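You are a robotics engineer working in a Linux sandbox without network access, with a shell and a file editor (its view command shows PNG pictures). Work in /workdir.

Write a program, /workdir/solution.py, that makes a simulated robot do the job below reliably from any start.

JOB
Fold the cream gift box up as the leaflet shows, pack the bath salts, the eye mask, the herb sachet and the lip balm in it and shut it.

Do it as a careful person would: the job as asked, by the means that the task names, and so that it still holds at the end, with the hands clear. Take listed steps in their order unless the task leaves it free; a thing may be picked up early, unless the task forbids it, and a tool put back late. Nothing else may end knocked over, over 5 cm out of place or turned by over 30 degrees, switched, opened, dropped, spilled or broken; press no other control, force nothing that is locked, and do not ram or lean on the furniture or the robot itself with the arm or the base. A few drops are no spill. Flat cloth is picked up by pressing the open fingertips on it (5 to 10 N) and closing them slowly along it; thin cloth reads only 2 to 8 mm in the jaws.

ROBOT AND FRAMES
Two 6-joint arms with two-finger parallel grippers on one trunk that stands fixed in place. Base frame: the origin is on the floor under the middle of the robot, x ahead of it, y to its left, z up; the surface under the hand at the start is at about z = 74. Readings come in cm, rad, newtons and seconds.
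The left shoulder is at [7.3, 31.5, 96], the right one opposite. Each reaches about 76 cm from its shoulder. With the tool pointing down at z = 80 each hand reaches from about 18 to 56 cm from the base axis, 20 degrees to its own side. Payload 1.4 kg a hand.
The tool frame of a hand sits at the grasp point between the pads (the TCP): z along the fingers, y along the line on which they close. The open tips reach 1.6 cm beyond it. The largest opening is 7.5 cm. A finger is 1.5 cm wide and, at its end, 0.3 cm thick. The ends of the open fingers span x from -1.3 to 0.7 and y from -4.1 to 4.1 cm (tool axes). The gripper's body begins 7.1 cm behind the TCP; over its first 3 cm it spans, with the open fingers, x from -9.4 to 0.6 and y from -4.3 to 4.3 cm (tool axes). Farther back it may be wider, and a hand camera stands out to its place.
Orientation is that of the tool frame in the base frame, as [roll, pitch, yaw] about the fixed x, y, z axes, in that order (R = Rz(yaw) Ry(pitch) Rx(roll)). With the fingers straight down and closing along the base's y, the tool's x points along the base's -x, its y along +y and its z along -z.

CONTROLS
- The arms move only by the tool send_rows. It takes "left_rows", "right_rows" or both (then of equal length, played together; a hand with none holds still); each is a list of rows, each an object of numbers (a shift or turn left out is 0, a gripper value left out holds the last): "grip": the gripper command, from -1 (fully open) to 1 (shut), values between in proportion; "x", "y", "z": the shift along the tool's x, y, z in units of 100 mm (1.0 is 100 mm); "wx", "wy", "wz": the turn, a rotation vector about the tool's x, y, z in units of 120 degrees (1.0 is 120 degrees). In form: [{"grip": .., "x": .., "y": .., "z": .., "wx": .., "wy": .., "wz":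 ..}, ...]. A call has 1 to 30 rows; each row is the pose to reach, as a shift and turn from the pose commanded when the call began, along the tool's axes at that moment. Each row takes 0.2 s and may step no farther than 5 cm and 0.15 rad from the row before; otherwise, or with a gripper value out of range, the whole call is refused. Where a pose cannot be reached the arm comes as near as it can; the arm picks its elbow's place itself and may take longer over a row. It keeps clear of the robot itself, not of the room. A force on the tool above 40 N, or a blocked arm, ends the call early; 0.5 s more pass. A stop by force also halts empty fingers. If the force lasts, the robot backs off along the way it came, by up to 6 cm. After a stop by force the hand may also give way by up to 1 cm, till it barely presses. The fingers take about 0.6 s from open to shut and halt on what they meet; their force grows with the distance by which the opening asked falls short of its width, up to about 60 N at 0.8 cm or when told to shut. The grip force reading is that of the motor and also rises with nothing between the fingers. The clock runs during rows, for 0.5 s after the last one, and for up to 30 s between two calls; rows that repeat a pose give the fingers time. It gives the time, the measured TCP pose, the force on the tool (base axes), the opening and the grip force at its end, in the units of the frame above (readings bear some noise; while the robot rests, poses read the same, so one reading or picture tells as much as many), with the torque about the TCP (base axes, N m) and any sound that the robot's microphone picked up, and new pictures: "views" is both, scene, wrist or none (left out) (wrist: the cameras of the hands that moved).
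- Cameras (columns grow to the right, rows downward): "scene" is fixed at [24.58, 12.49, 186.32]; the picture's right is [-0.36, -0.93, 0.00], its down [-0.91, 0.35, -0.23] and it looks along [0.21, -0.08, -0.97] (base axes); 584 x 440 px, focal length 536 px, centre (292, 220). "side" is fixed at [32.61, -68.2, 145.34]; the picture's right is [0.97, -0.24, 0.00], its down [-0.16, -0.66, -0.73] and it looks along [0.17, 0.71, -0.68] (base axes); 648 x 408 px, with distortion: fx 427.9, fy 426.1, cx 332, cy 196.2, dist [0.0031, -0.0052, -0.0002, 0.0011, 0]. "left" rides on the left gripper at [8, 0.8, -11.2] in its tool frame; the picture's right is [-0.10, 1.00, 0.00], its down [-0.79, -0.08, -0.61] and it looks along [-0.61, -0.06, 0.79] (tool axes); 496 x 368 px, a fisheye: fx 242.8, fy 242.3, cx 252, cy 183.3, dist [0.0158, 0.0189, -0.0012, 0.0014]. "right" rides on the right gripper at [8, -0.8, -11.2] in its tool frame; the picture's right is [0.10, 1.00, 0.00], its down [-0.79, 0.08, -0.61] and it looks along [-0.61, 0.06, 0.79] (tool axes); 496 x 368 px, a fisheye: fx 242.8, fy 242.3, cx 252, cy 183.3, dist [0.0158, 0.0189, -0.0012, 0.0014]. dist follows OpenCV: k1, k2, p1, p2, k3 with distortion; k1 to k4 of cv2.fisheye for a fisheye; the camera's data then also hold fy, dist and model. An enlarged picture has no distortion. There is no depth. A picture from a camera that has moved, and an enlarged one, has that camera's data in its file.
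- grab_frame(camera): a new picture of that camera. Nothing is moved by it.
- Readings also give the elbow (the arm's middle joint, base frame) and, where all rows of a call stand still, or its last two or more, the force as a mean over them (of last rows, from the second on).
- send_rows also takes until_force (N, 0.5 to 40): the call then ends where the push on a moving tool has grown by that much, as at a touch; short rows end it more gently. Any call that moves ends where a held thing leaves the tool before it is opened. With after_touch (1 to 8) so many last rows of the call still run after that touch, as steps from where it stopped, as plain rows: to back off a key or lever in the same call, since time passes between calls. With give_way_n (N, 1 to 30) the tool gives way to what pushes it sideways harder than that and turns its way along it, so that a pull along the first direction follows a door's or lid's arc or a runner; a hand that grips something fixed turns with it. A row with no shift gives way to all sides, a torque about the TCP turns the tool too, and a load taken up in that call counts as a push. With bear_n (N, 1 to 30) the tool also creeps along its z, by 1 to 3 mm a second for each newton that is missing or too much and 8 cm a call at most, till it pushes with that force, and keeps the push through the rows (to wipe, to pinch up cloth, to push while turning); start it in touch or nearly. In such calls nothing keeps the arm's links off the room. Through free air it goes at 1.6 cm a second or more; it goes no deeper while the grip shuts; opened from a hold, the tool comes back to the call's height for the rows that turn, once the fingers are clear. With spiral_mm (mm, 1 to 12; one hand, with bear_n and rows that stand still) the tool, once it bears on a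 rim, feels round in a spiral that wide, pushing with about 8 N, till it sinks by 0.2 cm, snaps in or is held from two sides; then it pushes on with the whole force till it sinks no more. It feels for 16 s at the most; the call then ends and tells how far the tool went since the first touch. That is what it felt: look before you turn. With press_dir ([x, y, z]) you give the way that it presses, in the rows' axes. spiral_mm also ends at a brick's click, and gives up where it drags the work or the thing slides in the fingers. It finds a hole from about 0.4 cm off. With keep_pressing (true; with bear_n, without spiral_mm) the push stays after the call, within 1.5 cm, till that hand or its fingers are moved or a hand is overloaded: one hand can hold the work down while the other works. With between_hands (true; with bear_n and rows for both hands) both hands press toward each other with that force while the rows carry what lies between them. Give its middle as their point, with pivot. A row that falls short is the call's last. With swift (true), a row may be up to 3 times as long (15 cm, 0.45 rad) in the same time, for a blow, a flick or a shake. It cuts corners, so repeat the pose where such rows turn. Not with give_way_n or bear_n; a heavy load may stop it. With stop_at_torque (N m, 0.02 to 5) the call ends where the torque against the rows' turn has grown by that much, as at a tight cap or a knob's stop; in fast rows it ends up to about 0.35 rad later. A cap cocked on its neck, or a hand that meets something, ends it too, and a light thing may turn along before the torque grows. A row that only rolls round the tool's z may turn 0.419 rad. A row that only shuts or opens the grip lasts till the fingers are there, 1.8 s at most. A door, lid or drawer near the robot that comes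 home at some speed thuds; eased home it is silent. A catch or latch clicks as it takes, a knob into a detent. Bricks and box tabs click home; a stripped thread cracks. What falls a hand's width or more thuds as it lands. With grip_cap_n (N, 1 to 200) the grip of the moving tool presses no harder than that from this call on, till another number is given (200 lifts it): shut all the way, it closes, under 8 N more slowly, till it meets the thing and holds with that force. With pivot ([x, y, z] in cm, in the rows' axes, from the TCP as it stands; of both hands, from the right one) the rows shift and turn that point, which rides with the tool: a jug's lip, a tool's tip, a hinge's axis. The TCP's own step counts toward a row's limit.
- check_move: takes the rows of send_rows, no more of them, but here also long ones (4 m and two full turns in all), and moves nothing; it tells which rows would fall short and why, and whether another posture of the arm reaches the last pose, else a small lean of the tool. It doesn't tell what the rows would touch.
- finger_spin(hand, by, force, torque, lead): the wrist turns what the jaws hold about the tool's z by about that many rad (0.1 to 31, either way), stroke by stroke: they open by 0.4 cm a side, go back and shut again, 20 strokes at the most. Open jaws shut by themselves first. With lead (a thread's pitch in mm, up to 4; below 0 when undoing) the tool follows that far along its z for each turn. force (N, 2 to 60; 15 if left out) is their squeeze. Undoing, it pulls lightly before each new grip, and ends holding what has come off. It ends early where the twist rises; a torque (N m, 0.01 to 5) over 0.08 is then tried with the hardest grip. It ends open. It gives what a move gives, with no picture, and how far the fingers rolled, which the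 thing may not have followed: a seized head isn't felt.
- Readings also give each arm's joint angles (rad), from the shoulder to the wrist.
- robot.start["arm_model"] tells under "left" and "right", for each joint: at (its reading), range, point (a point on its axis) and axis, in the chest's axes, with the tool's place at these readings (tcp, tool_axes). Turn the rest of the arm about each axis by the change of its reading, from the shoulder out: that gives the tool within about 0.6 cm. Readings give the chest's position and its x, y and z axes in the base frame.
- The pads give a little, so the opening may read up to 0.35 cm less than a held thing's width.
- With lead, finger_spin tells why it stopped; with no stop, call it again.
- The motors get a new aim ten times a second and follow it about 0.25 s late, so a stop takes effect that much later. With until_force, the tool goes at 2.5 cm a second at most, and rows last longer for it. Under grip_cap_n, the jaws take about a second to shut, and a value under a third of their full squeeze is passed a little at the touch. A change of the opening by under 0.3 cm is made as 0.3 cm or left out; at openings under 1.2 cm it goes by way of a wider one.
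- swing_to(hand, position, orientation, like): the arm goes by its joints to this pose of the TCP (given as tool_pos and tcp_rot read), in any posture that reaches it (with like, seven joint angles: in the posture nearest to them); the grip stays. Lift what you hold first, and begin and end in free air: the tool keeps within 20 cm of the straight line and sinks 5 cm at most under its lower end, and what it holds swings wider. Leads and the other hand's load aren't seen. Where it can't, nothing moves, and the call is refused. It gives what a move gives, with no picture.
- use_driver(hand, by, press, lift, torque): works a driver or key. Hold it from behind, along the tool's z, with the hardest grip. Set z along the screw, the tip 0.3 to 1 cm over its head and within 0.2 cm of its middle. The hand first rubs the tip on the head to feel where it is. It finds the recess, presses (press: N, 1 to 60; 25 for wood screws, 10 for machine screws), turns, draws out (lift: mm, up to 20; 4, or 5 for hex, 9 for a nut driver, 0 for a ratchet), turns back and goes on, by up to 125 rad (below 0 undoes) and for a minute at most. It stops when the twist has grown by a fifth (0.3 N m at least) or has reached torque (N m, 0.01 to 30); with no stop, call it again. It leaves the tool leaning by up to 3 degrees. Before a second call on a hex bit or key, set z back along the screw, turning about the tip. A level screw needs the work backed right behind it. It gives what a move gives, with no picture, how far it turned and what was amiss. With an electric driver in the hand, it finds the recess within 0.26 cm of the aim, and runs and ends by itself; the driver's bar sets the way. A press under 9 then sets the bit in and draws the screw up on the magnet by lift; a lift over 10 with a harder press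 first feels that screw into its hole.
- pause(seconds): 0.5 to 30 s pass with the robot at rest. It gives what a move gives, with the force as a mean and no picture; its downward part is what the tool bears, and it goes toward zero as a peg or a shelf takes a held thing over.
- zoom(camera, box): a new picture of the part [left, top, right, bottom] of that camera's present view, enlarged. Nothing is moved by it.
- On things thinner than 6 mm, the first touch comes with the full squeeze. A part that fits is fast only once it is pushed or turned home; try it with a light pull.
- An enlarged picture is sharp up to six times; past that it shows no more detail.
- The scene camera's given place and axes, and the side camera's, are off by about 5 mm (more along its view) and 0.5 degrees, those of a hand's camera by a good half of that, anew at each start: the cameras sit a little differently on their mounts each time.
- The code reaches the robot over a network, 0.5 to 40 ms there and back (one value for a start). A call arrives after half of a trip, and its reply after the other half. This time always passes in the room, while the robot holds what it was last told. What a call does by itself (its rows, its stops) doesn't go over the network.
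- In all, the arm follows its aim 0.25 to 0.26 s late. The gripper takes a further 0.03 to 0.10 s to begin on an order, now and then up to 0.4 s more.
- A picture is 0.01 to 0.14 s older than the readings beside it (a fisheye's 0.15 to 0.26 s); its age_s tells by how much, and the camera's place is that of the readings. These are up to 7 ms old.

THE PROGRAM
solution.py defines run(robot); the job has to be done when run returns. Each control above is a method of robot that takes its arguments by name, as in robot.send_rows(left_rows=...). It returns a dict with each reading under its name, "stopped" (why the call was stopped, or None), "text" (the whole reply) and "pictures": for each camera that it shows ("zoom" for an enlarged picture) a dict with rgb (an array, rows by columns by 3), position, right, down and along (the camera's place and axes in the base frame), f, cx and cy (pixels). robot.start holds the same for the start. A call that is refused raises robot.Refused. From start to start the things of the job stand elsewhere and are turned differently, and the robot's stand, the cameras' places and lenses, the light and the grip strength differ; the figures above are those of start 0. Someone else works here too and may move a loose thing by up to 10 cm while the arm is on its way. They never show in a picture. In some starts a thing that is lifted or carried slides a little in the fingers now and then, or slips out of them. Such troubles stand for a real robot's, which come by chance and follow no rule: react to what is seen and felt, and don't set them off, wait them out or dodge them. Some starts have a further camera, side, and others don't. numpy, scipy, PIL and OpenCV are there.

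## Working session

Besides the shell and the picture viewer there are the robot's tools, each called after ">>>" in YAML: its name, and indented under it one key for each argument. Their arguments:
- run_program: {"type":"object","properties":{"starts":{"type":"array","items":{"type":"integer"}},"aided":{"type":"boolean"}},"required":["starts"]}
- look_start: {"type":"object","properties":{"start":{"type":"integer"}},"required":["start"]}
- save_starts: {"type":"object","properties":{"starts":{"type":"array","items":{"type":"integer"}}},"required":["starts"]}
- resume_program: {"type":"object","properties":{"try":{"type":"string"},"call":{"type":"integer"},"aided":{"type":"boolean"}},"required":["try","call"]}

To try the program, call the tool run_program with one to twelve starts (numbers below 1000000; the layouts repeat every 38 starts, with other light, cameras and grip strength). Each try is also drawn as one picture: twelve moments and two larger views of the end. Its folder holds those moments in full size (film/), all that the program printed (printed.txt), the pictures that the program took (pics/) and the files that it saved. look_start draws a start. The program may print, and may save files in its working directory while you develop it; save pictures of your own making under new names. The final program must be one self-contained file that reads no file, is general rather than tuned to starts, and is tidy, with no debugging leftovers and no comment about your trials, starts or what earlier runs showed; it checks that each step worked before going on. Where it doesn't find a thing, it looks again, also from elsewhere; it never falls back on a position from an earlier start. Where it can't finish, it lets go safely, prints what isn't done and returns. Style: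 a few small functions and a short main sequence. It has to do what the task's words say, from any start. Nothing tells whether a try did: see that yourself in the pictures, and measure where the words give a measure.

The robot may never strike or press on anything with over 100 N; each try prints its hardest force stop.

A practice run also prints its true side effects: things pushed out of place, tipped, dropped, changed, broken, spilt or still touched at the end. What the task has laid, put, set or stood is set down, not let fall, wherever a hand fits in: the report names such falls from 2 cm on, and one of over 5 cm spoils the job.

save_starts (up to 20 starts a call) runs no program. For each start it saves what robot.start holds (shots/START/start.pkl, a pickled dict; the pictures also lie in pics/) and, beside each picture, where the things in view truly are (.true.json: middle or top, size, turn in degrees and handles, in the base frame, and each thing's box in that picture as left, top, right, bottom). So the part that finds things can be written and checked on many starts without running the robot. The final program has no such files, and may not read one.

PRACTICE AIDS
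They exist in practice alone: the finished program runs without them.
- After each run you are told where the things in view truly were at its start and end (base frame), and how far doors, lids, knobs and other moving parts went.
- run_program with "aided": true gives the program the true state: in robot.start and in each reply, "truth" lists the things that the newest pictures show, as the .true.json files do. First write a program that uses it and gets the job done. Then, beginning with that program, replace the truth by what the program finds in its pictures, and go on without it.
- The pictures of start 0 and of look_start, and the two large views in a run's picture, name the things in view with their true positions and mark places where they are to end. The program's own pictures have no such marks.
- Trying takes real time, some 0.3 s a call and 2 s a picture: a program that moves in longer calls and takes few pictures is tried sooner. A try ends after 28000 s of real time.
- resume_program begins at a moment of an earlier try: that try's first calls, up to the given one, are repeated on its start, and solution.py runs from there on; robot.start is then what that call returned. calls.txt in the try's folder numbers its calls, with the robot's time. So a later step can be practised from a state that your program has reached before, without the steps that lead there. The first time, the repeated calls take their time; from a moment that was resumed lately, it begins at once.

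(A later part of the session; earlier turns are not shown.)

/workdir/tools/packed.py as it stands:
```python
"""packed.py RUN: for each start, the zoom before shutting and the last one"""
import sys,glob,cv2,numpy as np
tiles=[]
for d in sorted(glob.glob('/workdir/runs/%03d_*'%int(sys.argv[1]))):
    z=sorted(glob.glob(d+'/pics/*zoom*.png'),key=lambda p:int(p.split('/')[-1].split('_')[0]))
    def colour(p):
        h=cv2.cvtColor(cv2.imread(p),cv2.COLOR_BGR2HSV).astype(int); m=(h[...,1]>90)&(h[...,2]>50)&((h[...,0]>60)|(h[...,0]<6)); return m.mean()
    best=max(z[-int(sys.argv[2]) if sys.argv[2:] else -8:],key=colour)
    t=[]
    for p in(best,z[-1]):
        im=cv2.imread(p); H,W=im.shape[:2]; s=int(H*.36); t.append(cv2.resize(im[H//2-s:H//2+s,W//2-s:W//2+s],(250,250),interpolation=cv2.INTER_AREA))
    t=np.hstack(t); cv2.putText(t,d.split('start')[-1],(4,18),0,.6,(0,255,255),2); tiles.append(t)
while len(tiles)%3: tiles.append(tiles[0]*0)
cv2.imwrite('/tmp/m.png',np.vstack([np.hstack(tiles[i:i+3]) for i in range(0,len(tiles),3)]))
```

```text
truly, at the start (base frame, cm): cream gift box middle [34.3, -6.1, 74.1], turned 176.0 degrees; bath salts middle [38.8, 39.3, 76.2], turned -179.0 degrees; cream gift box inside top [34.3, -6.3, 74.3], turned 176.0 degrees; eye mask middle [38.2, 31.7, 76.1], turned 176.0 degrees; herb sachet middle [37.7, 16.5, 76.1], turned 175.0 degrees; lip balm middle [38.3, 24.1, 76.2], turned -178.0 degrees; cream gift box right side middle [23.3, -5.3, 74.1], turned to 0.0 degrees (shut 90.0, open 0.0); gift board middle [38.4, 27.9, 74.6], turned 178.0 degrees; cream gift box right front ear middle [24.0, 5.1, 74.1], turned to -0.0 degrees (shut 90.0, open 0.0); cream gift box front wall middle [35.1, 4.2, 74.1], turned to -0.0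 degrees (shut 90.0, open 0.0); cream gift box wall top middle [35.3, 7.0, 74.1], turned to -0.0 degrees (shut 90.0, open 0.0); cream gift box right back ear middle [22.5, -15.6, 74.1], turned to 0.0 degrees (shut 90.0, open 0.0); cream gift box inner wall middle [35.5, 9.7, 74.1], turned to 0.0 degrees (shut 90.0, open 0.0); cream gift box back wall middle [33.6, -16.5, 74.1], turned to -0.0 degrees (shut 90.0, open 0.0); cream gift box left side middle [45.4, -6.9, 74.1], turned to 0.0 degrees (shut 90.0, open 0.0); cream gift box left front ear middle [46.2, 3.6, 74.1], turned to -0.0 degrees (shut 90.0, open 0.0)
truly, at the end (base frame, cm): cream gift box middle [39.3, -10.2, 74.1], turned 163.0 degrees; bath salts middle [34.2, -11.9, 75.3], turned 163.0 degrees; cream gift box inside top [39.3, -10.3, 74.3], turned 163.0 degrees; eye mask middle [44.3, -8.5, 75.2], turned 164.0 degrees; lip balm middle [42.6, -14.3, 75.3], turned 164.0 degrees; gift board middle [38.5, 27.9, 74.6], turned 178.0 degrees; cream gift box back wall middle [37.0, -17.9, 76.6], turned to 87.6 degrees (shut 90.0, open 0.0); cream gift box right back ear middle [31.5, -15.8, 76.6], turned to 89.4 degrees (shut 90.0, open 0.0); cream gift box left back ear middle [42.8, -19.2, 76.6], turned to 89.4 degrees (shut 90.0, open 0.0); cream gift box lid middle [39.1, -10.9, 78.7], turned to 95.0 degrees (shut 90.0, open 0.0); cream gift box right lid wing middle [31.3, -8.3, 76.8], turned to 87.9 degrees (shut 90.0, open 0.0); cream gift box right side middle [31.0, -7.7, 76.6], turned to 89.7 degrees (shut 90.0, open 0.0); cream gift box left lid wing middle [47.1, -13.0, 76.8], turned to 88.5 degrees (shut 90.0, open 0.0); cream gift box left side middle [47.6, -12.7, 76.6], turned to 89.7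 degrees (shut 90.0, open 0.0)
truly, parts that move: cream gift box right side turns from 90 (shut) to 0 (open) degrees: 0 at the start, 0 to 136.9 on the way, 89.7 at the end; cream gift box right front ear turns from 90 (shut) to 0 (open) degrees: -0 at the start, -4.9 to 151 on the way, 89.6 at the end; cream gift box front wall turns from 90 (shut) to 0 (open) degrees: -0 at the start, -5.4 to 90.6 on the way, 89.5 at the end; cream gift box wall top turns from 90 (shut) to 0 (open) degrees: -0 at the start, -0.3 to 80 on the way, 79.6 at the end; cream gift box right back ear turns from 90 (shut) to 0 (open) degrees: 0 at the start, -4.9 to 148.2 on the way, 89.4 at the end; cream gift box inner wall turns from 90 (shut) to 0 (open) degrees: 0 at the start, 0 to 132.4 on the way, 99.4 at the end; cream gift box back wall turns from 90 (shut) to 0 (open) degrees: -0 at the start, -1.7 to 90.5 on the way, 87.6 at the end; cream gift box left side turns from 90 (shut) to 0 (open) degrees: 0 at the start, 0 to 138.9 on the way, 89.7 at the end
The box is folded, packed and shut.

start 2052: the program ran to its end; ended at 1428 s after 852 calls; force stops 0; side effects: none; picture: runs/138_start2052/film.png
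truly, at the start (base frame, cm): cream gift box middle [47.1, -4.6, 74.1], turned -178.0 degrees; bath salts middle [42.9, 35.1, 76.2], turned -132.0 degrees; cream gift box inside top [47.1, -4.8, 74.3], turned -178.0 degrees; eye mask middle [47.9, 29.4, 76.1], turned -137.0 degrees; herb sachet middle [58.7, 18.6, 76.1], turned -138.0 degrees; lip balm middle [53.6, 24.3, 76.2], turned -131.0 degrees; cream gift box right side middle [36.0, -4.9, 74.1], turned to 0.0 degrees (shut 90.0, open 0.0); cream gift box right front ear middle [35.7, 5.6, 74.1], turned to -0.0 degrees (shut 90.0, open 0.0); cream gift box right back ear middle [36.3, -15.2, 74.1], turned to 0.0 degrees (shut 90.0, open 0.0); gift board middle [50.9, 27.0, 74.6], turned -135.0 degrees; cream gift box front wall middle [46.8, 5.8, 74.1], turned to -0.0 degrees (shut 90.0, open 0.0); cream gift box wall top middle [46.7, 8.6, 74.1], turned to -0.0 degrees (shut 90.0, open 0.0); cream gift box back wall middle [47.4, -15.0, 74.1], turned to -0.0 degrees (shut 90.0, open 0.0); cream gift box inner wall middle [46.7, 11.3, 74.1], turned to 0.0 degrees (shut 90.0, open 0.0); cream gift box right lid wing middle [37.6, -25.4, 74.1], turned to 0.0 degrees (shut 90.0, open 0.0); cream gift box lid middle [47.6, -24.8, 74.1], turned to 0.0 degrees (shut 90.0, open 0.0)
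truly, at the end (base frame, cm): cream gift box middle [42.8, -8.6, 74.1], turned 145.0 degrees; bath salts middle [47.5, -7.7, 75.3], turned 145.0 degrees; cream gift box inside top [42.7, -8.8, 74.3], turned 145.0 degrees; eye mask middle [41.4, -3.6, 75.2], turned 144.0 degrees; herb sachet middle [43.9, -13.1, 75.2], turned 145.0 degrees; lip balm middle [38.0, -9.0, 75.3], turned 145.0 degrees; cream gift box left back ear middle [43.3, -18.3, 76.6], turned to 89.4 degrees (shut 90.0, open 0.0); cream gift box back wall middle [38.2, -15.2, 76.6], turned to 87.6 degrees (shut 90.0, open 0.0); cream gift box right back ear middle [33.6, -11.5, 76.6], turned to 89.5 degrees (shut 90.0, open 0.0); gift board middle [50.9, 27.0, 74.6], turned -135.0 degrees; cream gift box lid middle [42.4, -9.2, 78.7], turned to 95.0 degrees (shut 90.0, open 0.0); cream gift box left lid wing middle [49.3, -13.8, 76.8], turned to 88.8 degrees (shut 90.0, open 0.0); cream gift box left side middle [49.9, -13.6, 76.6], turned to 89.7 degrees (shut 90.0, open 0.0); cream gift box right lid wing middle [35.8, -4.3, 76.8], turned to 88.4 degrees (shut 90.0, open 0.0); cream gift box right side middle [35.7, -3.7, 76.6], turned to 89.7 degrees (shut 90.0, open 0.0)
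truly, parts that move: cream gift box right side turns from 90 (shut) to 0 (open) degrees: 0 at the start, 0 to 136.3 on the way, 89.7 at the end; cream gift box right front ear turns from 90 (shut) to 0 (open) degrees: -0 at the start, -3.6 to 147.1 on the way, 89.6 at the end; cream gift box right back ear turns from 90 (shut) to 0 (open) degrees: 0 at the start, -3.6 to 146.8 on the way, 89.5 at the end; cream gift box front wall turns from 90 (shut) to 0 (open) degrees: -0 at the start, -2.6 to 90.5 on the way, 89.5 at the end; cream gift box wall top turns from 90 (shut) to 0 (open) degrees: -0 at the start, -0.2 to 80.4 on the way, 80.1 at the end; cream gift box back wall turns from 90 (shut) to 0 (open) degrees: -0 at the start, -1.6 to 90.5 on the way, 87.6 at the end; cream gift box inner wall turns from 90 (shut) to 0 (open) degrees: 0 at the start, 0 to 121.4 on the way, 98.9 at the end; cream gift box right lid wing turns from 90 (shut) to 0 (open) degrees: 0 at the start, 0 to 152.4 on the way, 88.4 at the end
The box is folded, packed and shut.

start 2053: the program ran to its end; ended at 1375 s after 794 calls; force stops 0; side effects: none; picture: runs/138_start2053/film.png
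truly, at the start (base frame, cm): cream gift box middle [46.4, -1.6, 74.1], turned 158.0 degrees; bath salts middle [39.4, 26.1, 76.2], turned -96.0 degrees; cream gift box inside top [46.3, -1.7, 74.3], turned 158.0 degrees; eye mask middle [46.9, 24.5, 76.1], turned -101.0 degrees; herb sachet middle [61.9, 22.1, 76.1], turned -102.0 degrees; lip balm middle [54.4, 23.7, 76.2], turned -95.0 degrees; cream gift box right back ear middle [32.2, -7.0, 74.1], turned to 0.0 degrees (shut 90.0, open 0.0); cream gift box right lid wing middle [29.4, -16.9, 74.1], turned to 0.0 degrees (shut 90.0, open 0.0); cream gift box right side middle [36.1, 2.6, 74.1], turned to 0.0 degrees (shut 90.0, open 0.0); cream gift box back wall middle [42.5, -11.2, 74.1], turned to -0.0 degrees (shut 90.0, open 0.0); cream gift box lid middle [38.9, -20.3, 74.1], turned to 0.0 degrees (shut 90.0, open 0.0); cream gift box right front ear middle [40.0, 12.3, 74.1], turned to -0.0 degrees (shut 90.0, open 0.0); cream gift box lid flap middle [35.4, -29.1, 74.1], turned to 0.0 degrees (shut 90.0, open 0.0); cream gift box front wall middle [50.2, 8.1, 74.1], turned to -0.0 degrees (shut 90.0, open 0.0); gift board middle [50.7, 24.3, 74.6], turned -99.0 degrees; cream gift box left back ear middle [52.8, -15.3, 74.1], turned to 0.0 degrees (shut 90.0, open 0.0)
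truly, at the end (base frame, cm): cream gift box middle [41.8, -8.6, 74.1], turned 144.0 degrees; bath salts middle [42.9, -13.5, 75.3], turned -36.0 degrees; cream gift box inside top [41.7, -8.7, 74.3], turned 144.0 degrees; eye mask middle [40.5, -4.2, 75.2], turned -37.0 degrees; herb sachet middle [46.5, -8.5, 75.2], turned 143.0 degrees; lip balm middle [37.0, -9.2, 75.3], turned 144.0 degrees; cream gift box left back ear middle [42.2, -18.2, 76.6], turned to 89.4 degrees (shut 90.0, open 0.0); cream gift box back wall middle [37.1, -15.1, 76.6], turned to 87.6 degrees (shut 90.0, open 0.0); cream gift box right back ear middle [32.6, -11.3, 76.6], turned to 89.4 degrees (shut 90.0, open 0.0); gift board middle [50.7, 24.3, 74.6], turned -99.0 degrees; cream gift box lid middle [41.4, -9.2, 78.7], turned to 95.0 degrees (shut 90.0, open 0.0); cream gift box left lid wing middle [48.2, -13.8, 76.8], turned to 87.9 degrees (shut 90.0, open 0.0); cream gift box left side middle [48.8, -13.7, 76.6], turned to 89.7 degrees (shut 90.0, open 0.0); cream gift box right lid wing middle [34.8, -4.1, 76.8], turned to 87.9 degrees (shut 90.0, open 0.0); cream gift box right side middle [34.8, -3.5, 76.6], turned to 89.7 degrees (shut 90.0, open 0.0)
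truly, parts that move: cream gift box right back ear turns from 90 (shut) to 0 (open) degrees: 0 at the start, -3.6 to 147.2 on the way, 89.4 at the end; cream gift box right lid wing turns from 90 (shut) to 0 (open) degrees: 0 at the start, 0 to 152.3 on the way, 87.9 at the end; cream gift box right side turns from 90 (shut) to 0 (open) degrees: 0 at the start, 0 to 136.2 on the way, 89.7 at the end; cream gift box back wall turns from 90 (shut) to 0 (open) degrees: -0 at the start, -4 to 90.5 on the way, 87.6 at the end; cream gift box lid turns from 90 (shut) to 0 (open) degrees: 0 at the start, -0.8 to 95 on the way, 95 at the end; cream gift box right front ear turns from 90 (shut) to 0 (open) degrees: -0 at the start, -3.6 to 154.2 on the way, 89.6 at the end; cream gift box lid flap turns from 90 (shut) to 0 (open) degrees: 0 at the start, -18.4 to 117.3 on the way, 84.8 at the end; cream gift box front wall turns from 90 (shut) to 0 (open) degrees: -0 at the start, -1.5 to 90.6 on the way, 89.7 at the end
The box is folded, packed and shut.
```

```bash
cd /workdir && python3 tools/packed.py 136 && cp /tmp/m.png /tmp/p136.png && python3 tools/packed.py 138 && cp /tmp/m.png /tmp/p138.png
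```

```text
(no output)
```

View /tmp/p138.png

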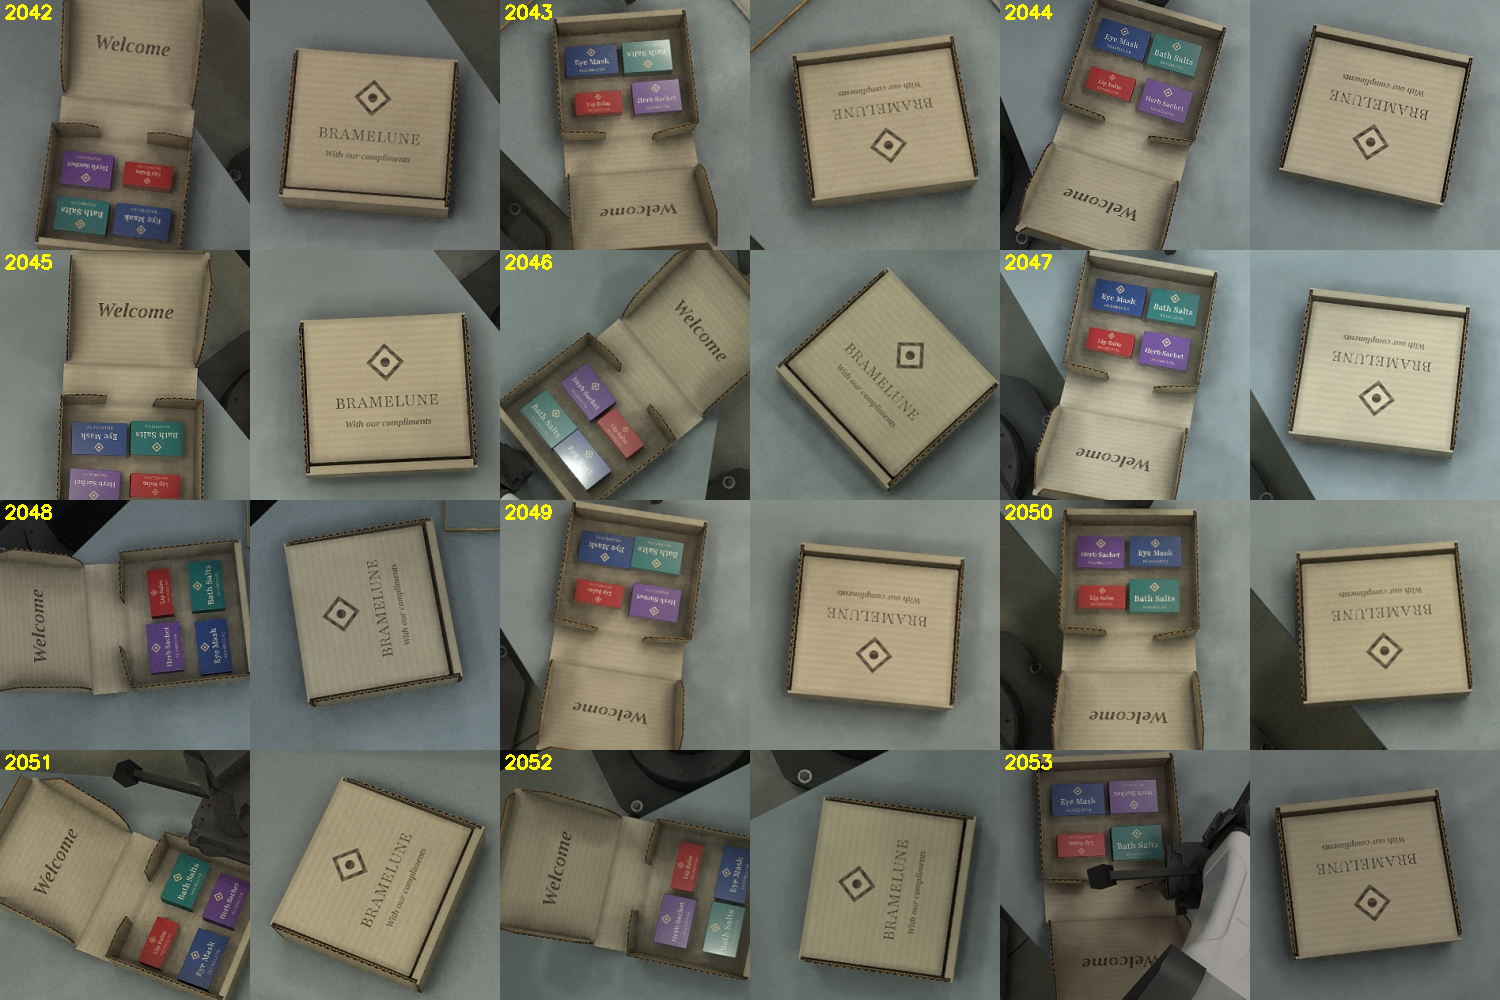

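View /tmp/p136.png

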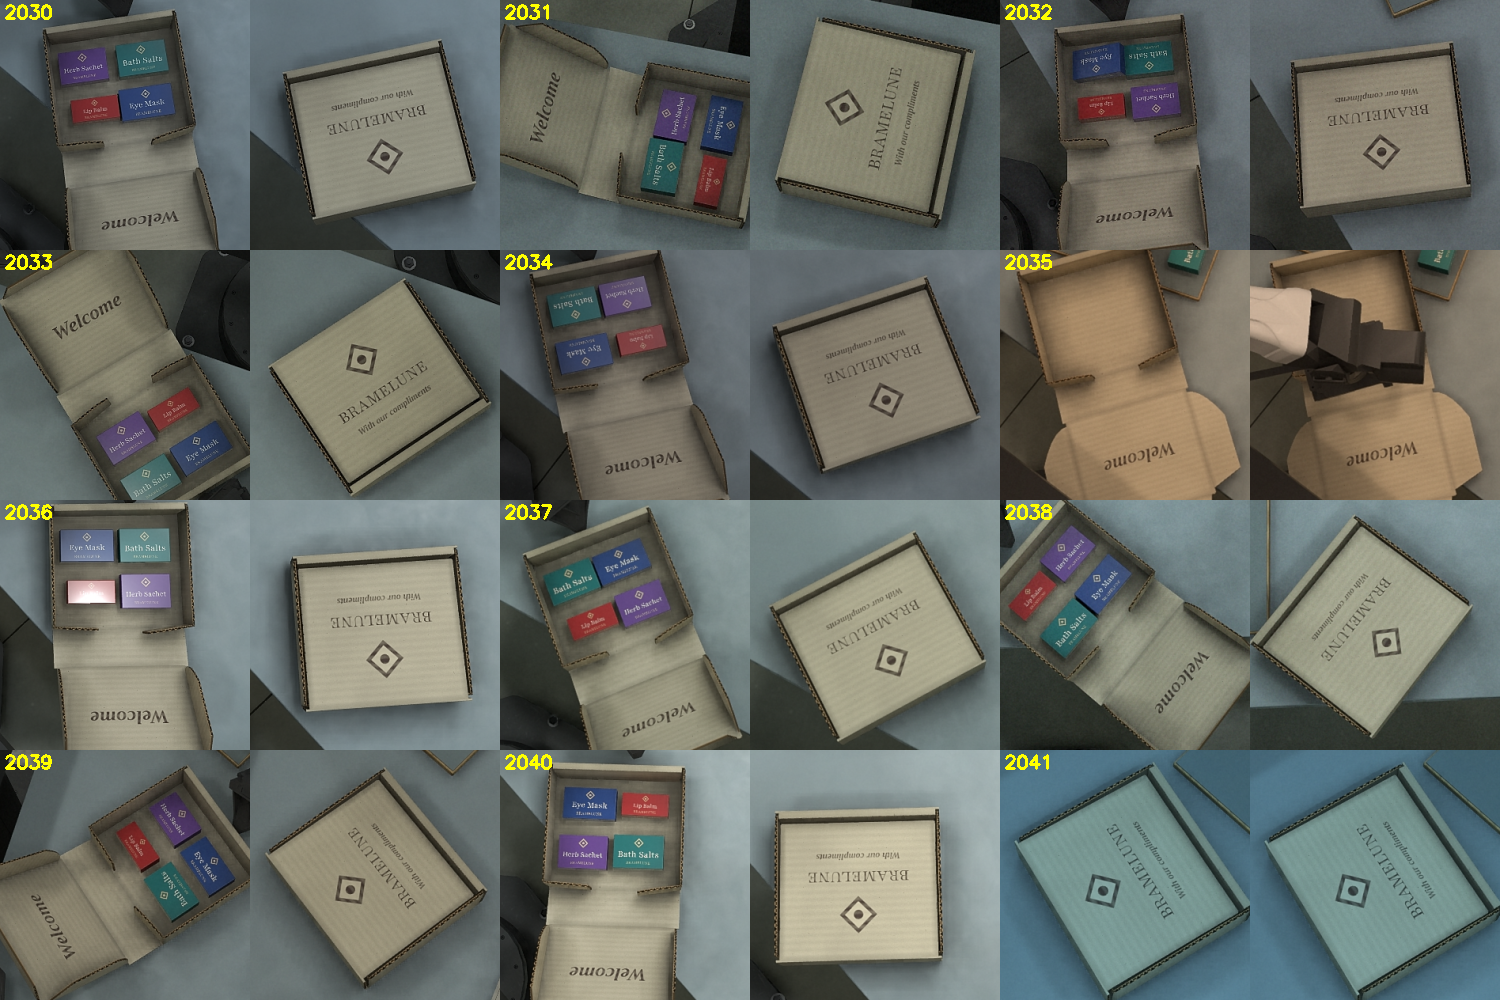

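>>> run_program:
  starts: [2054,2055,2056,2057,2058,2059,2060,2061,2062,2063,2064,2073]

```text
start 2054: the program ran to its end; ended at 1352 s after 799 calls; force stops 0; side effects: none; picture: runs/139_start2054/film.png
truly, at the start (base frame, cm): cream gift box middle [36.0, -15.1, 74.1], turned -164.0 degrees; bath salts middle [57.3, 29.4, 76.2], turned 161.0 degrees; cream gift box inside top [36.0, -15.3, 74.3], turned -164.0 degrees; eye mask middle [54.2, 22.5, 76.1], turned 156.0 degrees; herb sachet middle [48.6, 8.4, 76.1], turned 155.0 degrees; lip balm middle [51.7, 15.3, 76.2], turned 162.0 degrees; cream gift box front wall middle [33.1, -5.1, 74.1], turned to -0.0 degrees (shut 90.0, open 0.0); cream gift box wall top middle [32.3, -2.5, 74.1], turned to -0.0 degrees (shut 90.0, open 0.0); cream gift box inner wall middle [31.6, 0.2, 74.1], turned to 0.0 degrees (shut 90.0, open 0.0); cream gift box right front ear middle [22.4, -8.1, 74.1], turned to -0.0 degrees (shut 90.0, open 0.0); cream gift box right side middle [25.3, -18.2, 74.1], turned to 0.0 degrees (shut 90.0, open 0.0); cream gift box left front ear middle [43.7, -2.0, 74.1], turned to -0.0 degrees (shut 90.0, open 0.0); cream gift box left side middle [46.7, -12.0, 74.1], turned to 0.0 degrees (shut 90.0, open 0.0); cream gift box back wall middle [38.8, -25.1, 74.1], turned to -0.0 degrees (shut 90.0, open 0.0); cream gift box right back ear middle [28.2, -28.1, 74.1], turned to 0.0 degrees (shut 90.0, open 0.0); cream gift box left back ear middle [49.5, -22.0, 74.1], turned to 0.0 degrees (shut 90.0, open 0.0)
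truly, at the end (base frame, cm): cream gift box middle [43.5, -8.5, 74.1], turned 144.0 degrees; bath salts middle [48.9, -8.1, 75.3], turned 145.0 degrees; cream gift box inside top [43.4, -8.6, 74.3], turned 144.0 degrees; eye mask middle [42.5, -3.9, 75.2], turned 144.0 degrees; herb sachet middle [44.8, -13.0, 75.2], turned 144.0 degrees; lip balm middle [39.2, -9.1, 75.3], turned 144.0 degrees; cream gift box left back ear middle [43.9, -18.1, 76.6], turned to 89.5 degrees (shut 90.0, open 0.0); cream gift box back wall middle [38.8, -15.0, 76.6], turned to 87.6 degrees (shut 90.0, open 0.0); cream gift box right back ear middle [34.3, -11.1, 76.6], turned to 89.5 degrees (shut 90.0, open 0.0); cream gift box lid middle [43.1, -9.0, 78.7], turned to 95.0 degrees (shut 90.0, open 0.0); cream gift box left lid wing middle [49.9, -13.7, 76.8], turned to 88.8 degrees (shut 90.0, open 0.0); cream gift box left side middle [50.5, -13.5, 76.6], turned to 89.7 degrees (shut 90.0, open 0.0); gift board middle [53.1, 18.8, 74.6], turned 158.0 degrees; cream gift box right lid wing middle [36.5, -4.0, 76.8], turned to 88.0 degrees (shut 90.0, open 0.0); cream gift box right side middle [36.5, -3.4, 76.6], turned to 89.7 degrees (shut 90.0, open 0.0)
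truly, parts that move: cream gift box front wall turns from 90 (shut) to 0 (open) degrees: -0 at the start, -4.4 to 90.7 on the way, 89.5 at the end; cream gift box wall top turns from 90 (shut) to 0 (open) degrees: -0 at the start, -0.2 to 80.4 on the way, 80.1 at the end; cream gift box inner wall turns from 90 (shut) to 0 (open) degrees: 0 at the start, 0 to 122.5 on the way, 99 at the end; cream gift box right front ear turns from 90 (shut) to 0 (open) degrees: -0 at the start, -0.7 to 148.2 on the way, 89.6 at the end; cream gift box right side turns from 90 (shut) to 0 (open) degrees: 0 at the start, 0 to 131.9 on the way, 89.7 at the end; cream gift box left front ear turns from 90 (shut) to 0 (open) degrees: -0 at the start, -10.8 to 138.1 on the way, 89.6 at the end; cream gift box left side turns from 90 (shut) to 0 (open) degrees: 0 at the start, 0 to 139.7 on the way, 89.7 at the end; cream gift box back wall turns from 90 (shut) to 0 (open) degrees: -0 at the start, -1.7 to 90.5 on the way, 87.6 at the end
The box is folded, packed and shut.

start 2055: the program ran to its end; ended at 1431 s after 793 calls; force stops 0; side effects: none; picture: runs/139_start2055/film.png
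truly, at the start (base frame, cm): cream gift box middle [48.0, -33.8, 74.1], turned 162.0 degrees; bath salts middle [39.9, 4.1, 76.2], turned -27.0 degrees; cream gift box inside top [47.9, -34.0, 74.3], turned 162.0 degrees; eye mask middle [44.0, 10.6, 76.1], turned -32.0 degrees; herb sachet middle [51.5, 23.8, 76.1], turned -33.0 degrees; lip balm middle [47.4, 17.4, 76.2], turned -26.0 degrees; cream gift box right front ear middle [40.6, -20.5, 74.1], turned to -0.0 degrees (shut 90.0, open 0.0); cream gift box right side middle [37.4, -30.5, 74.1], turned to 0.0 degrees (shut 90.0, open 0.0); cream gift box wall top middle [52.0, -21.3, 74.1], turned to -0.0 degrees (shut 90.0, open 0.0); cream gift box front wall middle [51.1, -24.0, 74.1], turned to -0.0 degrees (shut 90.0, open 0.0); cream gift box inner wall middle [52.8, -18.7, 74.1], turned to 0.0 degrees (shut 90.0, open 0.0); cream gift box right back ear middle [34.3, -40.3, 74.1], turned to 0.0 degrees (shut 90.0, open 0.0); gift board middle [45.6, 14.1, 74.6], turned -30.0 degrees; cream gift box back wall middle [44.8, -43.7, 74.1], turned to -0.0 degrees (shut 90.0, open 0.0); cream gift box left front ear middle [61.7, -27.2, 74.1], turned to -0.0 degrees (shut 90.0, open 0.0)
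truly, at the end (base frame, cm): cream gift box middle [40.5, -12.4, 74.1], turned 145.0 degrees; bath salts middle [45.4, -12.3, 75.3], turned -35.0 degrees; cream gift box inside top [40.4, -12.6, 74.3], turned 145.0 degrees; eye mask middle [39.2, -7.8, 75.2], turned -35.0 degrees; herb sachet middle [42.0, -17.2, 75.2], turned -35.0 degrees; lip balm middle [35.9, -13.1, 75.3], turned -35.0 degrees; cream gift box left back ear middle [41.0, -22.0, 76.6], turned to 89.4 degrees (shut 90.0, open 0.0); cream gift box back wall middle [35.9, -19.0, 76.6], turned to 87.6 degrees (shut 90.0, open 0.0); cream gift box right back ear middle [31.3, -15.3, 76.6], turned to 89.4 degrees (shut 90.0, open 0.0); cream gift box lid middle [40.1, -13.0, 78.7], turned to 95.0 degrees (shut 90.0, open 0.0); cream gift box left lid wing middle [47.0, -17.6, 76.8], turned to 88.6 degrees (shut 90.0, open 0.0); cream gift box left side middle [47.6, -17.4, 76.6], turned to 89.7 degrees (shut 90.0, open 0.0); cream gift box right lid wing middle [33.5, -8.1, 76.8], turned to 88.0 degrees (shut 90.0, open 0.0); cream gift box right side middle [33.5, -7.5, 76.6], turned to 89.7 degrees (shut 90.0, open 0.0); gift board middle [45.6, 14.1, 74.6], turned -30.0 degrees; cream gift box wall top middle [44.9, -6.2, 79.1], turned to 81.6 degrees (shut 90.0, open 0.0)
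truly, parts that move: cream gift box right front ear turns from 90 (shut) to 0 (open) degrees: -0 at the start, -10.8 to 149.1 on the way, 89.6 at the end; cream gift box right side turns from 90 (shut) to 0 (open) degrees: 0 at the start, 0 to 139.7 on the way, 89.7 at the end; cream gift box wall top turns from 90 (shut) to 0 (open) degrees: -0 at the start, -0.3 to 82.2 on the way, 81.6 at the end; cream gift box front wall turns from 90 (shut) to 0 (open) degrees: -0 at the start, -3.4 to 90.5 on the way, 89.5 at the end; cream gift box inner wall turns from 90 (shut) to 0 (open) degrees: 0 at the start, 0 to 130 on the way, 97.4 at the end; cream gift box right back ear turns from 90 (shut) to 0 (open) degrees: 0 at the start, -10.8 to 147.9 on the way, 89.4 at the end; cream gift box back wall turns from 90 (shut) to 0 (open) degrees: -0 at the start, -1.7 to 90.5 on the way, 87.6 at the end; cream gift box left front ear turns from 90 (shut) to 0 (open) degrees: -0 at the start, -13.3 to 143.9 on the way, 89.6 at the end
The box is folded, packed and shut.

start 2056: the program ran to its end; ended at 1298 s after 754 calls; force stops 0; side effects: none; picture: runs/139_start2056/film.png
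truly, at the start (base frame, cm): cream gift box middle [52.8, -7.5, 74.1], turned 157.0 degrees; bath salts middle [52.0, 25.0, 76.2], turned -54.0 degrees; cream gift box inside top [52.7, -7.6, 74.3], turned 157.0 degrees; eye mask middle [58.6, 28.8, 76.1], turned -59.0 degrees; herb sachet middle [71.4, 37.0, 76.1], turned -60.0 degrees; lip balm middle [64.8, 33.2, 76.2], turned -53.0 degrees; cream gift box right back ear middle [38.5, -12.6, 74.1], turned to 0.0 degrees (shut 90.0, open 0.0); cream gift box right side middle [42.6, -3.1, 74.1], turned to 0.0 degrees (shut 90.0, open 0.0); cream gift box right lid wing middle [35.4, -22.3, 74.1], turned to 0.0 degrees (shut 90.0, open 0.0); cream gift box right front ear middle [46.8, 6.6, 74.1], turned to -0.0 degrees (shut 90.0, open 0.0); cream gift box back wall middle [48.7, -17.0, 74.1], turned to -0.0 degrees (shut 90.0, open 0.0); cream gift box lid middle [44.8, -26.1, 74.1], turned to 0.0 degrees (shut 90.0, open 0.0); cream gift box front wall middle [56.9, 2.1, 74.1], turned to -0.0 degrees (shut 90.0, open 0.0); cream gift box wall top middle [58.0, 4.6, 74.1], turned to -0.0 degrees (shut 90.0, open 0.0); gift board middle [61.6, 31.2, 74.6], turned -57.0 degrees; cream gift box inner wall middle [59.1, 7.1, 74.1], turned to 0.0 degrees (shut 90.0, open 0.0)
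truly, at the end (base frame, cm): cream gift box middle [42.4, -8.8, 74.1], turned 142.0 degrees; bath salts middle [37.4, -9.1, 75.3], turned -37.0 degrees; cream gift box inside top [42.3, -8.9, 74.3], turned 142.0 degrees; eye mask middle [43.2, -13.4, 75.2], turned -38.0 degrees; herb sachet middle [47.2, -8.6, 75.2], turned -38.0 degrees; lip balm middle [41.9, -4.7, 75.3], turned -42.0 degrees; cream gift box left back ear middle [42.4, -18.4, 76.6], turned to 89.4 degrees (shut 90.0, open 0.0); cream gift box back wall middle [37.5, -15.1, 76.6], turned to 87.6 degrees (shut 90.0, open 0.0); cream gift box right back ear middle [33.1, -11.2, 76.6], turned to 89.5 degrees (shut 90.0, open 0.0); cream gift box lid middle [41.9, -9.3, 78.7], turned to 95.0 degrees (shut 90.0, open 0.0); cream gift box left lid wing middle [48.6, -14.2, 76.8], turned to 88.5 degrees (shut 90.0, open 0.0); cream gift box left side middle [49.2, -14.1, 76.6], turned to 89.7 degrees (shut 90.0, open 0.0); gift board middle [61.6, 31.2, 74.6], turned -57.0 degrees; cream gift box right lid wing middle [35.5, -4.1, 76.8], turned to 88.1 degrees (shut 90.0, open 0.0)
truly, parts that move: cream gift box right back ear turns from 90 (shut) to 0 (open) degrees: 0 at the start, -4.7 to 151.9 on the way, 89.5 at the end; cream gift box right side turns from 90 (shut) to 0 (open) degrees: 0 at the start, 0 to 136.8 on the way, 89.7 at the end; cream gift box right lid wing turns from 90 (shut) to 0 (open) degrees: 0 at the start, 0 to 152.3 on the way, 88.1 at the end; cream gift box right front ear turns from 90 (shut) to 0 (open) degrees: -0 at the start, -4.7 to 154.7 on the way, 89.6 at the end; cream gift box back wall turns from 90 (shut) to 0 (open) degrees: -0 at the start, -3.3 to 90.5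 on the way, 87.6 at the end; cream gift box lid turns from 90 (shut) to 0 (open) degrees: 0 at the start, -1.1 to 95 on the way, 95 at the end; cream gift box front wall turns from 90 (shut) to 0 (open) degrees: -0 at the start, -2.2 to 90.5 on the way, 89.5 at the end; cream gift box wall top turns from 90 (shut) to 0 (open) degrees: -0 at the start, -0.2 to 81.4 on the way, 80.9 at the end
The box is folded, packed and shut.

start 2057: the program ran to its end; ended at 1437 s after 841 calls; force stops 0; side effects: none; picture: runs/139_start2057/film.png
truly, at the start (base frame, cm): cream gift box middle [42.7, -17.0, 74.1], turned 142.0 degrees; bath salts middle [56.5, 17.0, 76.2], turned 76.0 degrees; cream gift box inside top [42.5, -17.2, 74.3], turned 142.0 degrees; eye mask middle [49.3, 19.6, 76.1], turned 71.0 degrees; herb sachet middle [34.8, 24.0, 76.1], turned 70.0 degrees; lip balm middle [41.9, 21.4, 76.2], turned 77.0 degrees; gift board middle [45.6, 20.3, 74.6], turned 73.0 degrees; cream gift box right side middle [33.9, -10.1, 74.1], turned to 0.0 degrees (shut 90.0, open 0.0); cream gift box right front ear middle [40.5, -1.9, 74.1], turned to -0.0 degrees (shut 90.0, open 0.0); cream gift box right back ear middle [27.5, -18.3, 74.1], turned to 0.0 degrees (shut 90.0, open 0.0); cream gift box right lid wing middle [22.0, -26.9, 74.1], turned to 0.0 degrees (shut 90.0, open 0.0); cream gift box back wall middle [36.2, -25.2, 74.1], turned to -0.0 degrees (shut 90.0, open 0.0); cream gift box inner wall middle [52.5, -4.6, 74.1], turned to 0.0 degrees (shut 90.0, open 0.0); cream gift box front wall middle [49.1, -8.9, 74.1], turned to -0.0 degrees (shut 90.0, open 0.0); cream gift box wall top middle [50.8, -6.7, 74.1], turned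 to -0.0 degrees (shut 90.0, open 0.0); cream gift box lid middle [30.1, -32.9, 74.1], turned to -0.0 degrees (shut 90.0, open 0.0)
truly, at the end (base frame, cm): cream gift box middle [38.7, -9.4, 74.1], turned 179.0 degrees; bath salts middle [34.9, -12.5, 75.3], turned -1.0 degrees; cream gift box inside top [38.7, -9.6, 74.3], turned 179.0 degrees; eye mask middle [34.9, -6.1, 75.2], turned 179.0 degrees; herb sachet middle [41.8, -12.9, 75.2], turned 0.0 degrees; lip balm middle [42.8, -6.5, 75.3], turned 179.0 degrees; cream gift box right back ear middle [32.7, -16.9, 76.6], turned to 89.4 degrees (shut 90.0, open 0.0); cream gift box back wall middle [38.6, -17.4, 76.6], turned to 87.6 degrees (shut 90.0, open 0.0); gift board middle [45.6, 20.3, 74.6], turned 73.0 degrees; cream gift box left back ear middle [44.5, -17.1, 76.6], turned to 89.4 degrees (shut 90.0, open 0.0); cream gift box right lid wing middle [30.4, -9.8, 76.8], turned to 87.9 degrees (shut 90.0, open 0.0); cream gift box right side middle [30.1, -9.3, 76.6], turned to 89.7 degrees (shut 90.0, open 0.0); cream gift box lid middle [38.7, -10.1, 78.7], turned to 95.0 degrees (shut 90.0, open 0.0); cream gift box left lid wing middle [47.0, -10.0, 76.8], turned to 88.4 degrees (shut 90.0, open 0.0); cream gift box left side middle [47.4, -9.5, 76.6], turned to 89.7 degrees (shut 90.0, open 0.0)
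truly, parts that move: cream gift box right side turns from 90 (shut) to 0 (open) degrees: 0 at the start, 0 to 136.1 on the way, 89.7 at the end; cream gift box right front ear turns from 90 (shut) to 0 (open) degrees: -0 at the start, -3.3 to 154.1 on the way, 89.6 at the end; cream gift box right back ear turns from 90 (shut) to 0 (open) degrees: 0 at the start, -3.3 to 137.3 on the way, 89.4 at the end; cream gift box right lid wing turns from 90 (shut) to 0 (open) degrees: 0 at the start, 0 to 152.2 on the way, 87.9 at the end; cream gift box back wall turns from 90 (shut) to 0 (open) degrees: -0 at the start, -2.9 to 90.5 on the way, 87.6 at the end; cream gift box inner wall turns from 90 (shut) to 0 (open) degrees: 0 at the start, 0 to 132.4 on the way, 100.9 at the end; cream gift box front wall turns from 90 (shut) to 0 (open) degrees: -0 at the start, -1.2 to 91.4 on the way, 89.6 at the end; cream gift box wall top turns from 90 (shut) to 0 (open) degrees: -0 at the start, -0.3 to 79.9 on the way, 78.1 at the end
The box is folded, packed and shut.

start 2058: the program ran to its end; ended at 1372 s after 783 calls; force stops 0; side effects: none; picture: runs/139_start2058/film.png
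truly, at the start (base frame, cm): cream gift box middle [40.0, -19.8, 74.1], turned 164.0 degrees; bath salts middle [53.9, 15.9, 76.2], turned 100.0 degrees; cream gift box inside top [39.9, -20.0, 74.3], turned 164.0 degrees; eye mask middle [46.4, 15.4, 76.1], turned 95.0 degrees; herb sachet middle [31.3, 13.4, 76.1], turned 94.0 degrees; lip balm middle [38.9, 14.0, 76.2], turned 101.0 degrees; cream gift box right front ear middle [32.2, -6.7, 74.1], turned to -0.0 degrees (shut 90.0, open 0.0); cream gift box right side middle [29.3, -16.8, 74.1], turned to 0.0 degrees (shut 90.0, open 0.0); cream gift box front wall middle [42.8, -9.8, 74.1], turned to -0.0 degrees (shut 90.0, open 0.0); cream gift box wall top middle [43.6, -7.1, 74.1], turned to -0.0 degrees (shut 90.0, open 0.0); cream gift box inner wall middle [44.3, -4.5, 74.1], turned to 0.0 degrees (shut 90.0, open 0.0); cream gift box right back ear middle [26.5, -26.7, 74.1], turned to 0.0 degrees (shut 90.0, open 0.0); cream gift box back wall middle [37.1, -29.8, 74.1], turned to -0.0 degrees (shut 90.0, open 0.0); cream gift box left front ear middle [53.5, -12.8, 74.1], turned to -0.0 degrees (shut 90.0, open 0.0); cream gift box left side middle [50.7, -22.9, 74.1], turned to 0.0 degrees (shut 90.0, open 0.0); cream gift box right lid wing middle [24.6, -36.8, 74.1], turned to 0.0 degrees (shut 90.0, open 0.0)
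truly, at the end (base frame, cm): cream gift box middle [38.6, -9.2, 74.1], turned 179.0 degrees; bath salts middle [42.5, -12.5, 75.3], turned 179.0 degrees; cream gift box inside top [38.6, -9.4, 74.3], turned 179.0 degrees; eye mask middle [34.3, -6.3, 75.2], turned 178.0 degrees; herb sachet middle [42.4, -6.5, 75.2], turned 179.0 degrees; lip balm middle [35.0, -12.4, 75.3], turned 178.0 degrees; cream gift box right back ear middle [32.6, -16.7, 76.6], turned to 89.4 degrees (shut 90.0, open 0.0); cream gift box back wall middle [38.5, -17.3, 76.6], turned to 87.6 degrees (shut 90.0, open 0.0); cream gift box left back ear middle [44.4, -17.0, 76.6], turned to 89.4 degrees (shut 90.0, open 0.0); gift board middle [42.6, 14.5, 74.6], turned 97.0 degrees; cream gift box right lid wing middle [30.4, -9.6, 76.8], turned to 88.3 degrees (shut 90.0, open 0.0); cream gift box right side middle [30.0, -9.1, 76.6], turned to 89.7 degrees (shut 90.0, open 0.0); cream gift box lid middle [38.6, -9.9, 78.7], turned to 95.0 degrees (shut 90.0, open 0.0); cream gift box left lid wing middle [46.9, -9.9, 76.8], turned to 88.2 degrees (shut 90.0, open 0.0); cream gift box left side middle [47.3, -9.4, 76.6], turned to 89.7 degrees (shut 90.0, open 0.0)
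truly, parts that move: cream gift box right front ear turns from 90 (shut) to 0 (open) degrees: -0 at the start, -7.2 to 151.8 on the way, 89.6 at the end; cream gift box right side turns from 90 (shut) to 0 (open) degrees: 0 at the start, 0 to 138 on the way, 89.7 at the end; cream gift box front wall turns from 90 (shut) to 0 (open) degrees: -0 at the start, -3.1 to 90.6 on the way, 89.5 at the end; cream gift box wall top turns from 90 (shut) to 0 (open) degrees: -0 at the start, -0.2 to 80.8 on the way, 80.6 at the end; cream gift box inner wall turns from 90 (shut) to 0 (open) degrees: 0 at the start, 0 to 130.3 on the way, 98.5 at the end; cream gift box right back ear turns from 90 (shut) to 0 (open) degrees: 0 at the start, -7.1 to 149.8 on the way, 89.4 at the end; cream gift box back wall turns from 90 (shut) to 0 (open) degrees: -0 at the start, -1.7 to 90.5 on the way, 87.6 at the end; cream gift box left front ear turns from 90 (shut) to 0 (open) degrees: -0 at the start, -4.4 to 139.9 on the way, 89.6 at the end
The box is folded, packed and shut.

start 2059: the program ran to its end; ended at 1413 s after 843 calls; force stops 0; side effects: none; picture: runs/139_start2059/film.png
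truly, at the start (base frame, cm): cream gift box middle [51.0, -16.0, 74.1], turned 176.0 degrees; bath salts middle [51.1, 16.9, 76.2], turned -62.0 degrees; cream gift box inside top [51.0, -16.2, 74.3], turned 176.0 degrees; eye mask middle [58.2, 19.7, 76.1], turned -67.0 degrees; herb sachet middle [71.9, 26.2, 76.1], turned -68.0 degrees; lip balm middle [64.9, 23.3, 76.2], turned -61.0 degrees; cream gift box right side middle [40.0, -15.2, 74.1], turned to 0.0 degrees (shut 90.0, open 0.0); cream gift box right front ear middle [40.7, -4.7, 74.1], turned to -0.0 degrees (shut 90.0, open 0.0); cream gift box right back ear middle [39.2, -25.5, 74.1], turned to 0.0 degrees (shut 90.0, open 0.0); cream gift box front wall middle [51.8, -5.7, 74.1], turned to -0.0 degrees (shut 90.0, open 0.0); cream gift box wall top middle [52.0, -2.9, 74.1], turned to -0.0 degrees (shut 90.0, open 0.0); cream gift box back wall middle [50.3, -26.4, 74.1], turned to -0.0 degrees (shut 90.0, open 0.0); cream gift box right lid wing middle [39.5, -35.8, 74.1], turned to 0.0 degrees (shut 90.0, open 0.0); cream gift box inner wall middle [52.2, -0.1, 74.1], turned to 0.0 degrees (shut 90.0, open 0.0); cream gift box lid middle [49.6, -36.2, 74.1], turned to 0.0 degrees (shut 90.0, open 0.0); cream gift box left side middle [62.1, -16.8, 74.1], turned to 0.0 degrees (shut 90.0, open 0.0)
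truly, at the end (base frame, cm): cream gift box middle [42.0, -8.7, 74.1], turned 143.0 degrees; cream gift box inside top [41.9, -8.8, 74.3], turned 143.0 degrees; herb sachet middle [46.9, -8.3, 75.2], turned -38.0 degrees; cream gift box left back ear middle [42.2, -18.3, 76.6], turned to 89.4 degrees (shut 90.0, open 0.0); cream gift box back wall middle [37.2, -15.1, 76.6], turned to 87.6 degrees (shut 90.0, open 0.0); cream gift box right back ear middle [32.7, -11.2, 76.6], turned to 89.4 degrees (shut 90.0, open 0.0); cream gift box lid middle [41.6, -9.2, 78.7], turned to 95.0 degrees (shut 90.0, open 0.0); cream gift box left lid wing middle [48.3, -14.0, 76.8], turned to 88.5 degrees (shut 90.0, open 0.0); cream gift box left side middle [48.9, -13.8, 76.6], turned to 89.7 degrees (shut 90.0, open 0.0); cream gift box right lid wing middle [35.1, -4.1, 76.8], turned to 87.9 degrees (shut 90.0, open 0.0)
truly, parts that move: cream gift box right side turns from 90 (shut) to 0 (open) degrees: 0 at the start, 0 to 138.6 on the way, 89.7 at the end; cream gift box right front ear turns from 90 (shut) to 0 (open) degrees: -0 at the start, -8.5 to 153 on the way, 89.6 at the end; cream gift box right back ear turns from 90 (shut) to 0 (open) degrees: 0 at the start, -8.4 to 146 on the way, 89.4 at the end; cream gift box front wall turns from 90 (shut) to 0 (open) degrees: -0 at the start, -5.6 to 90.6 on the way, 89.5 at the end; cream gift box wall top turns from 90 (shut) to 0 (open) degrees: -0 at the start, -0.2 to 81 on the way, 80.3 at the end; cream gift box back wall turns from 90 (shut) to 0 (open) degrees: -0 at the start, -1.6 to 90.5 on the way, 87.6 at the end; cream gift box right lid wing turns from 90 (shut) to 0 (open) degrees: 0 at the start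, 0 to 151.4 on the way, 87.9 at the end; cream gift box inner wall turns from 90 (shut) to 0 (open) degrees: 0 at the start, 0 to 122.6 on the way, 98.7 at the end
The box is folded, packed and shut.

start 2060: the program ran to its end; ended at 1486 s after 810 calls; force stops 0; side effects: none; picture: runs/139_start2060/film.png
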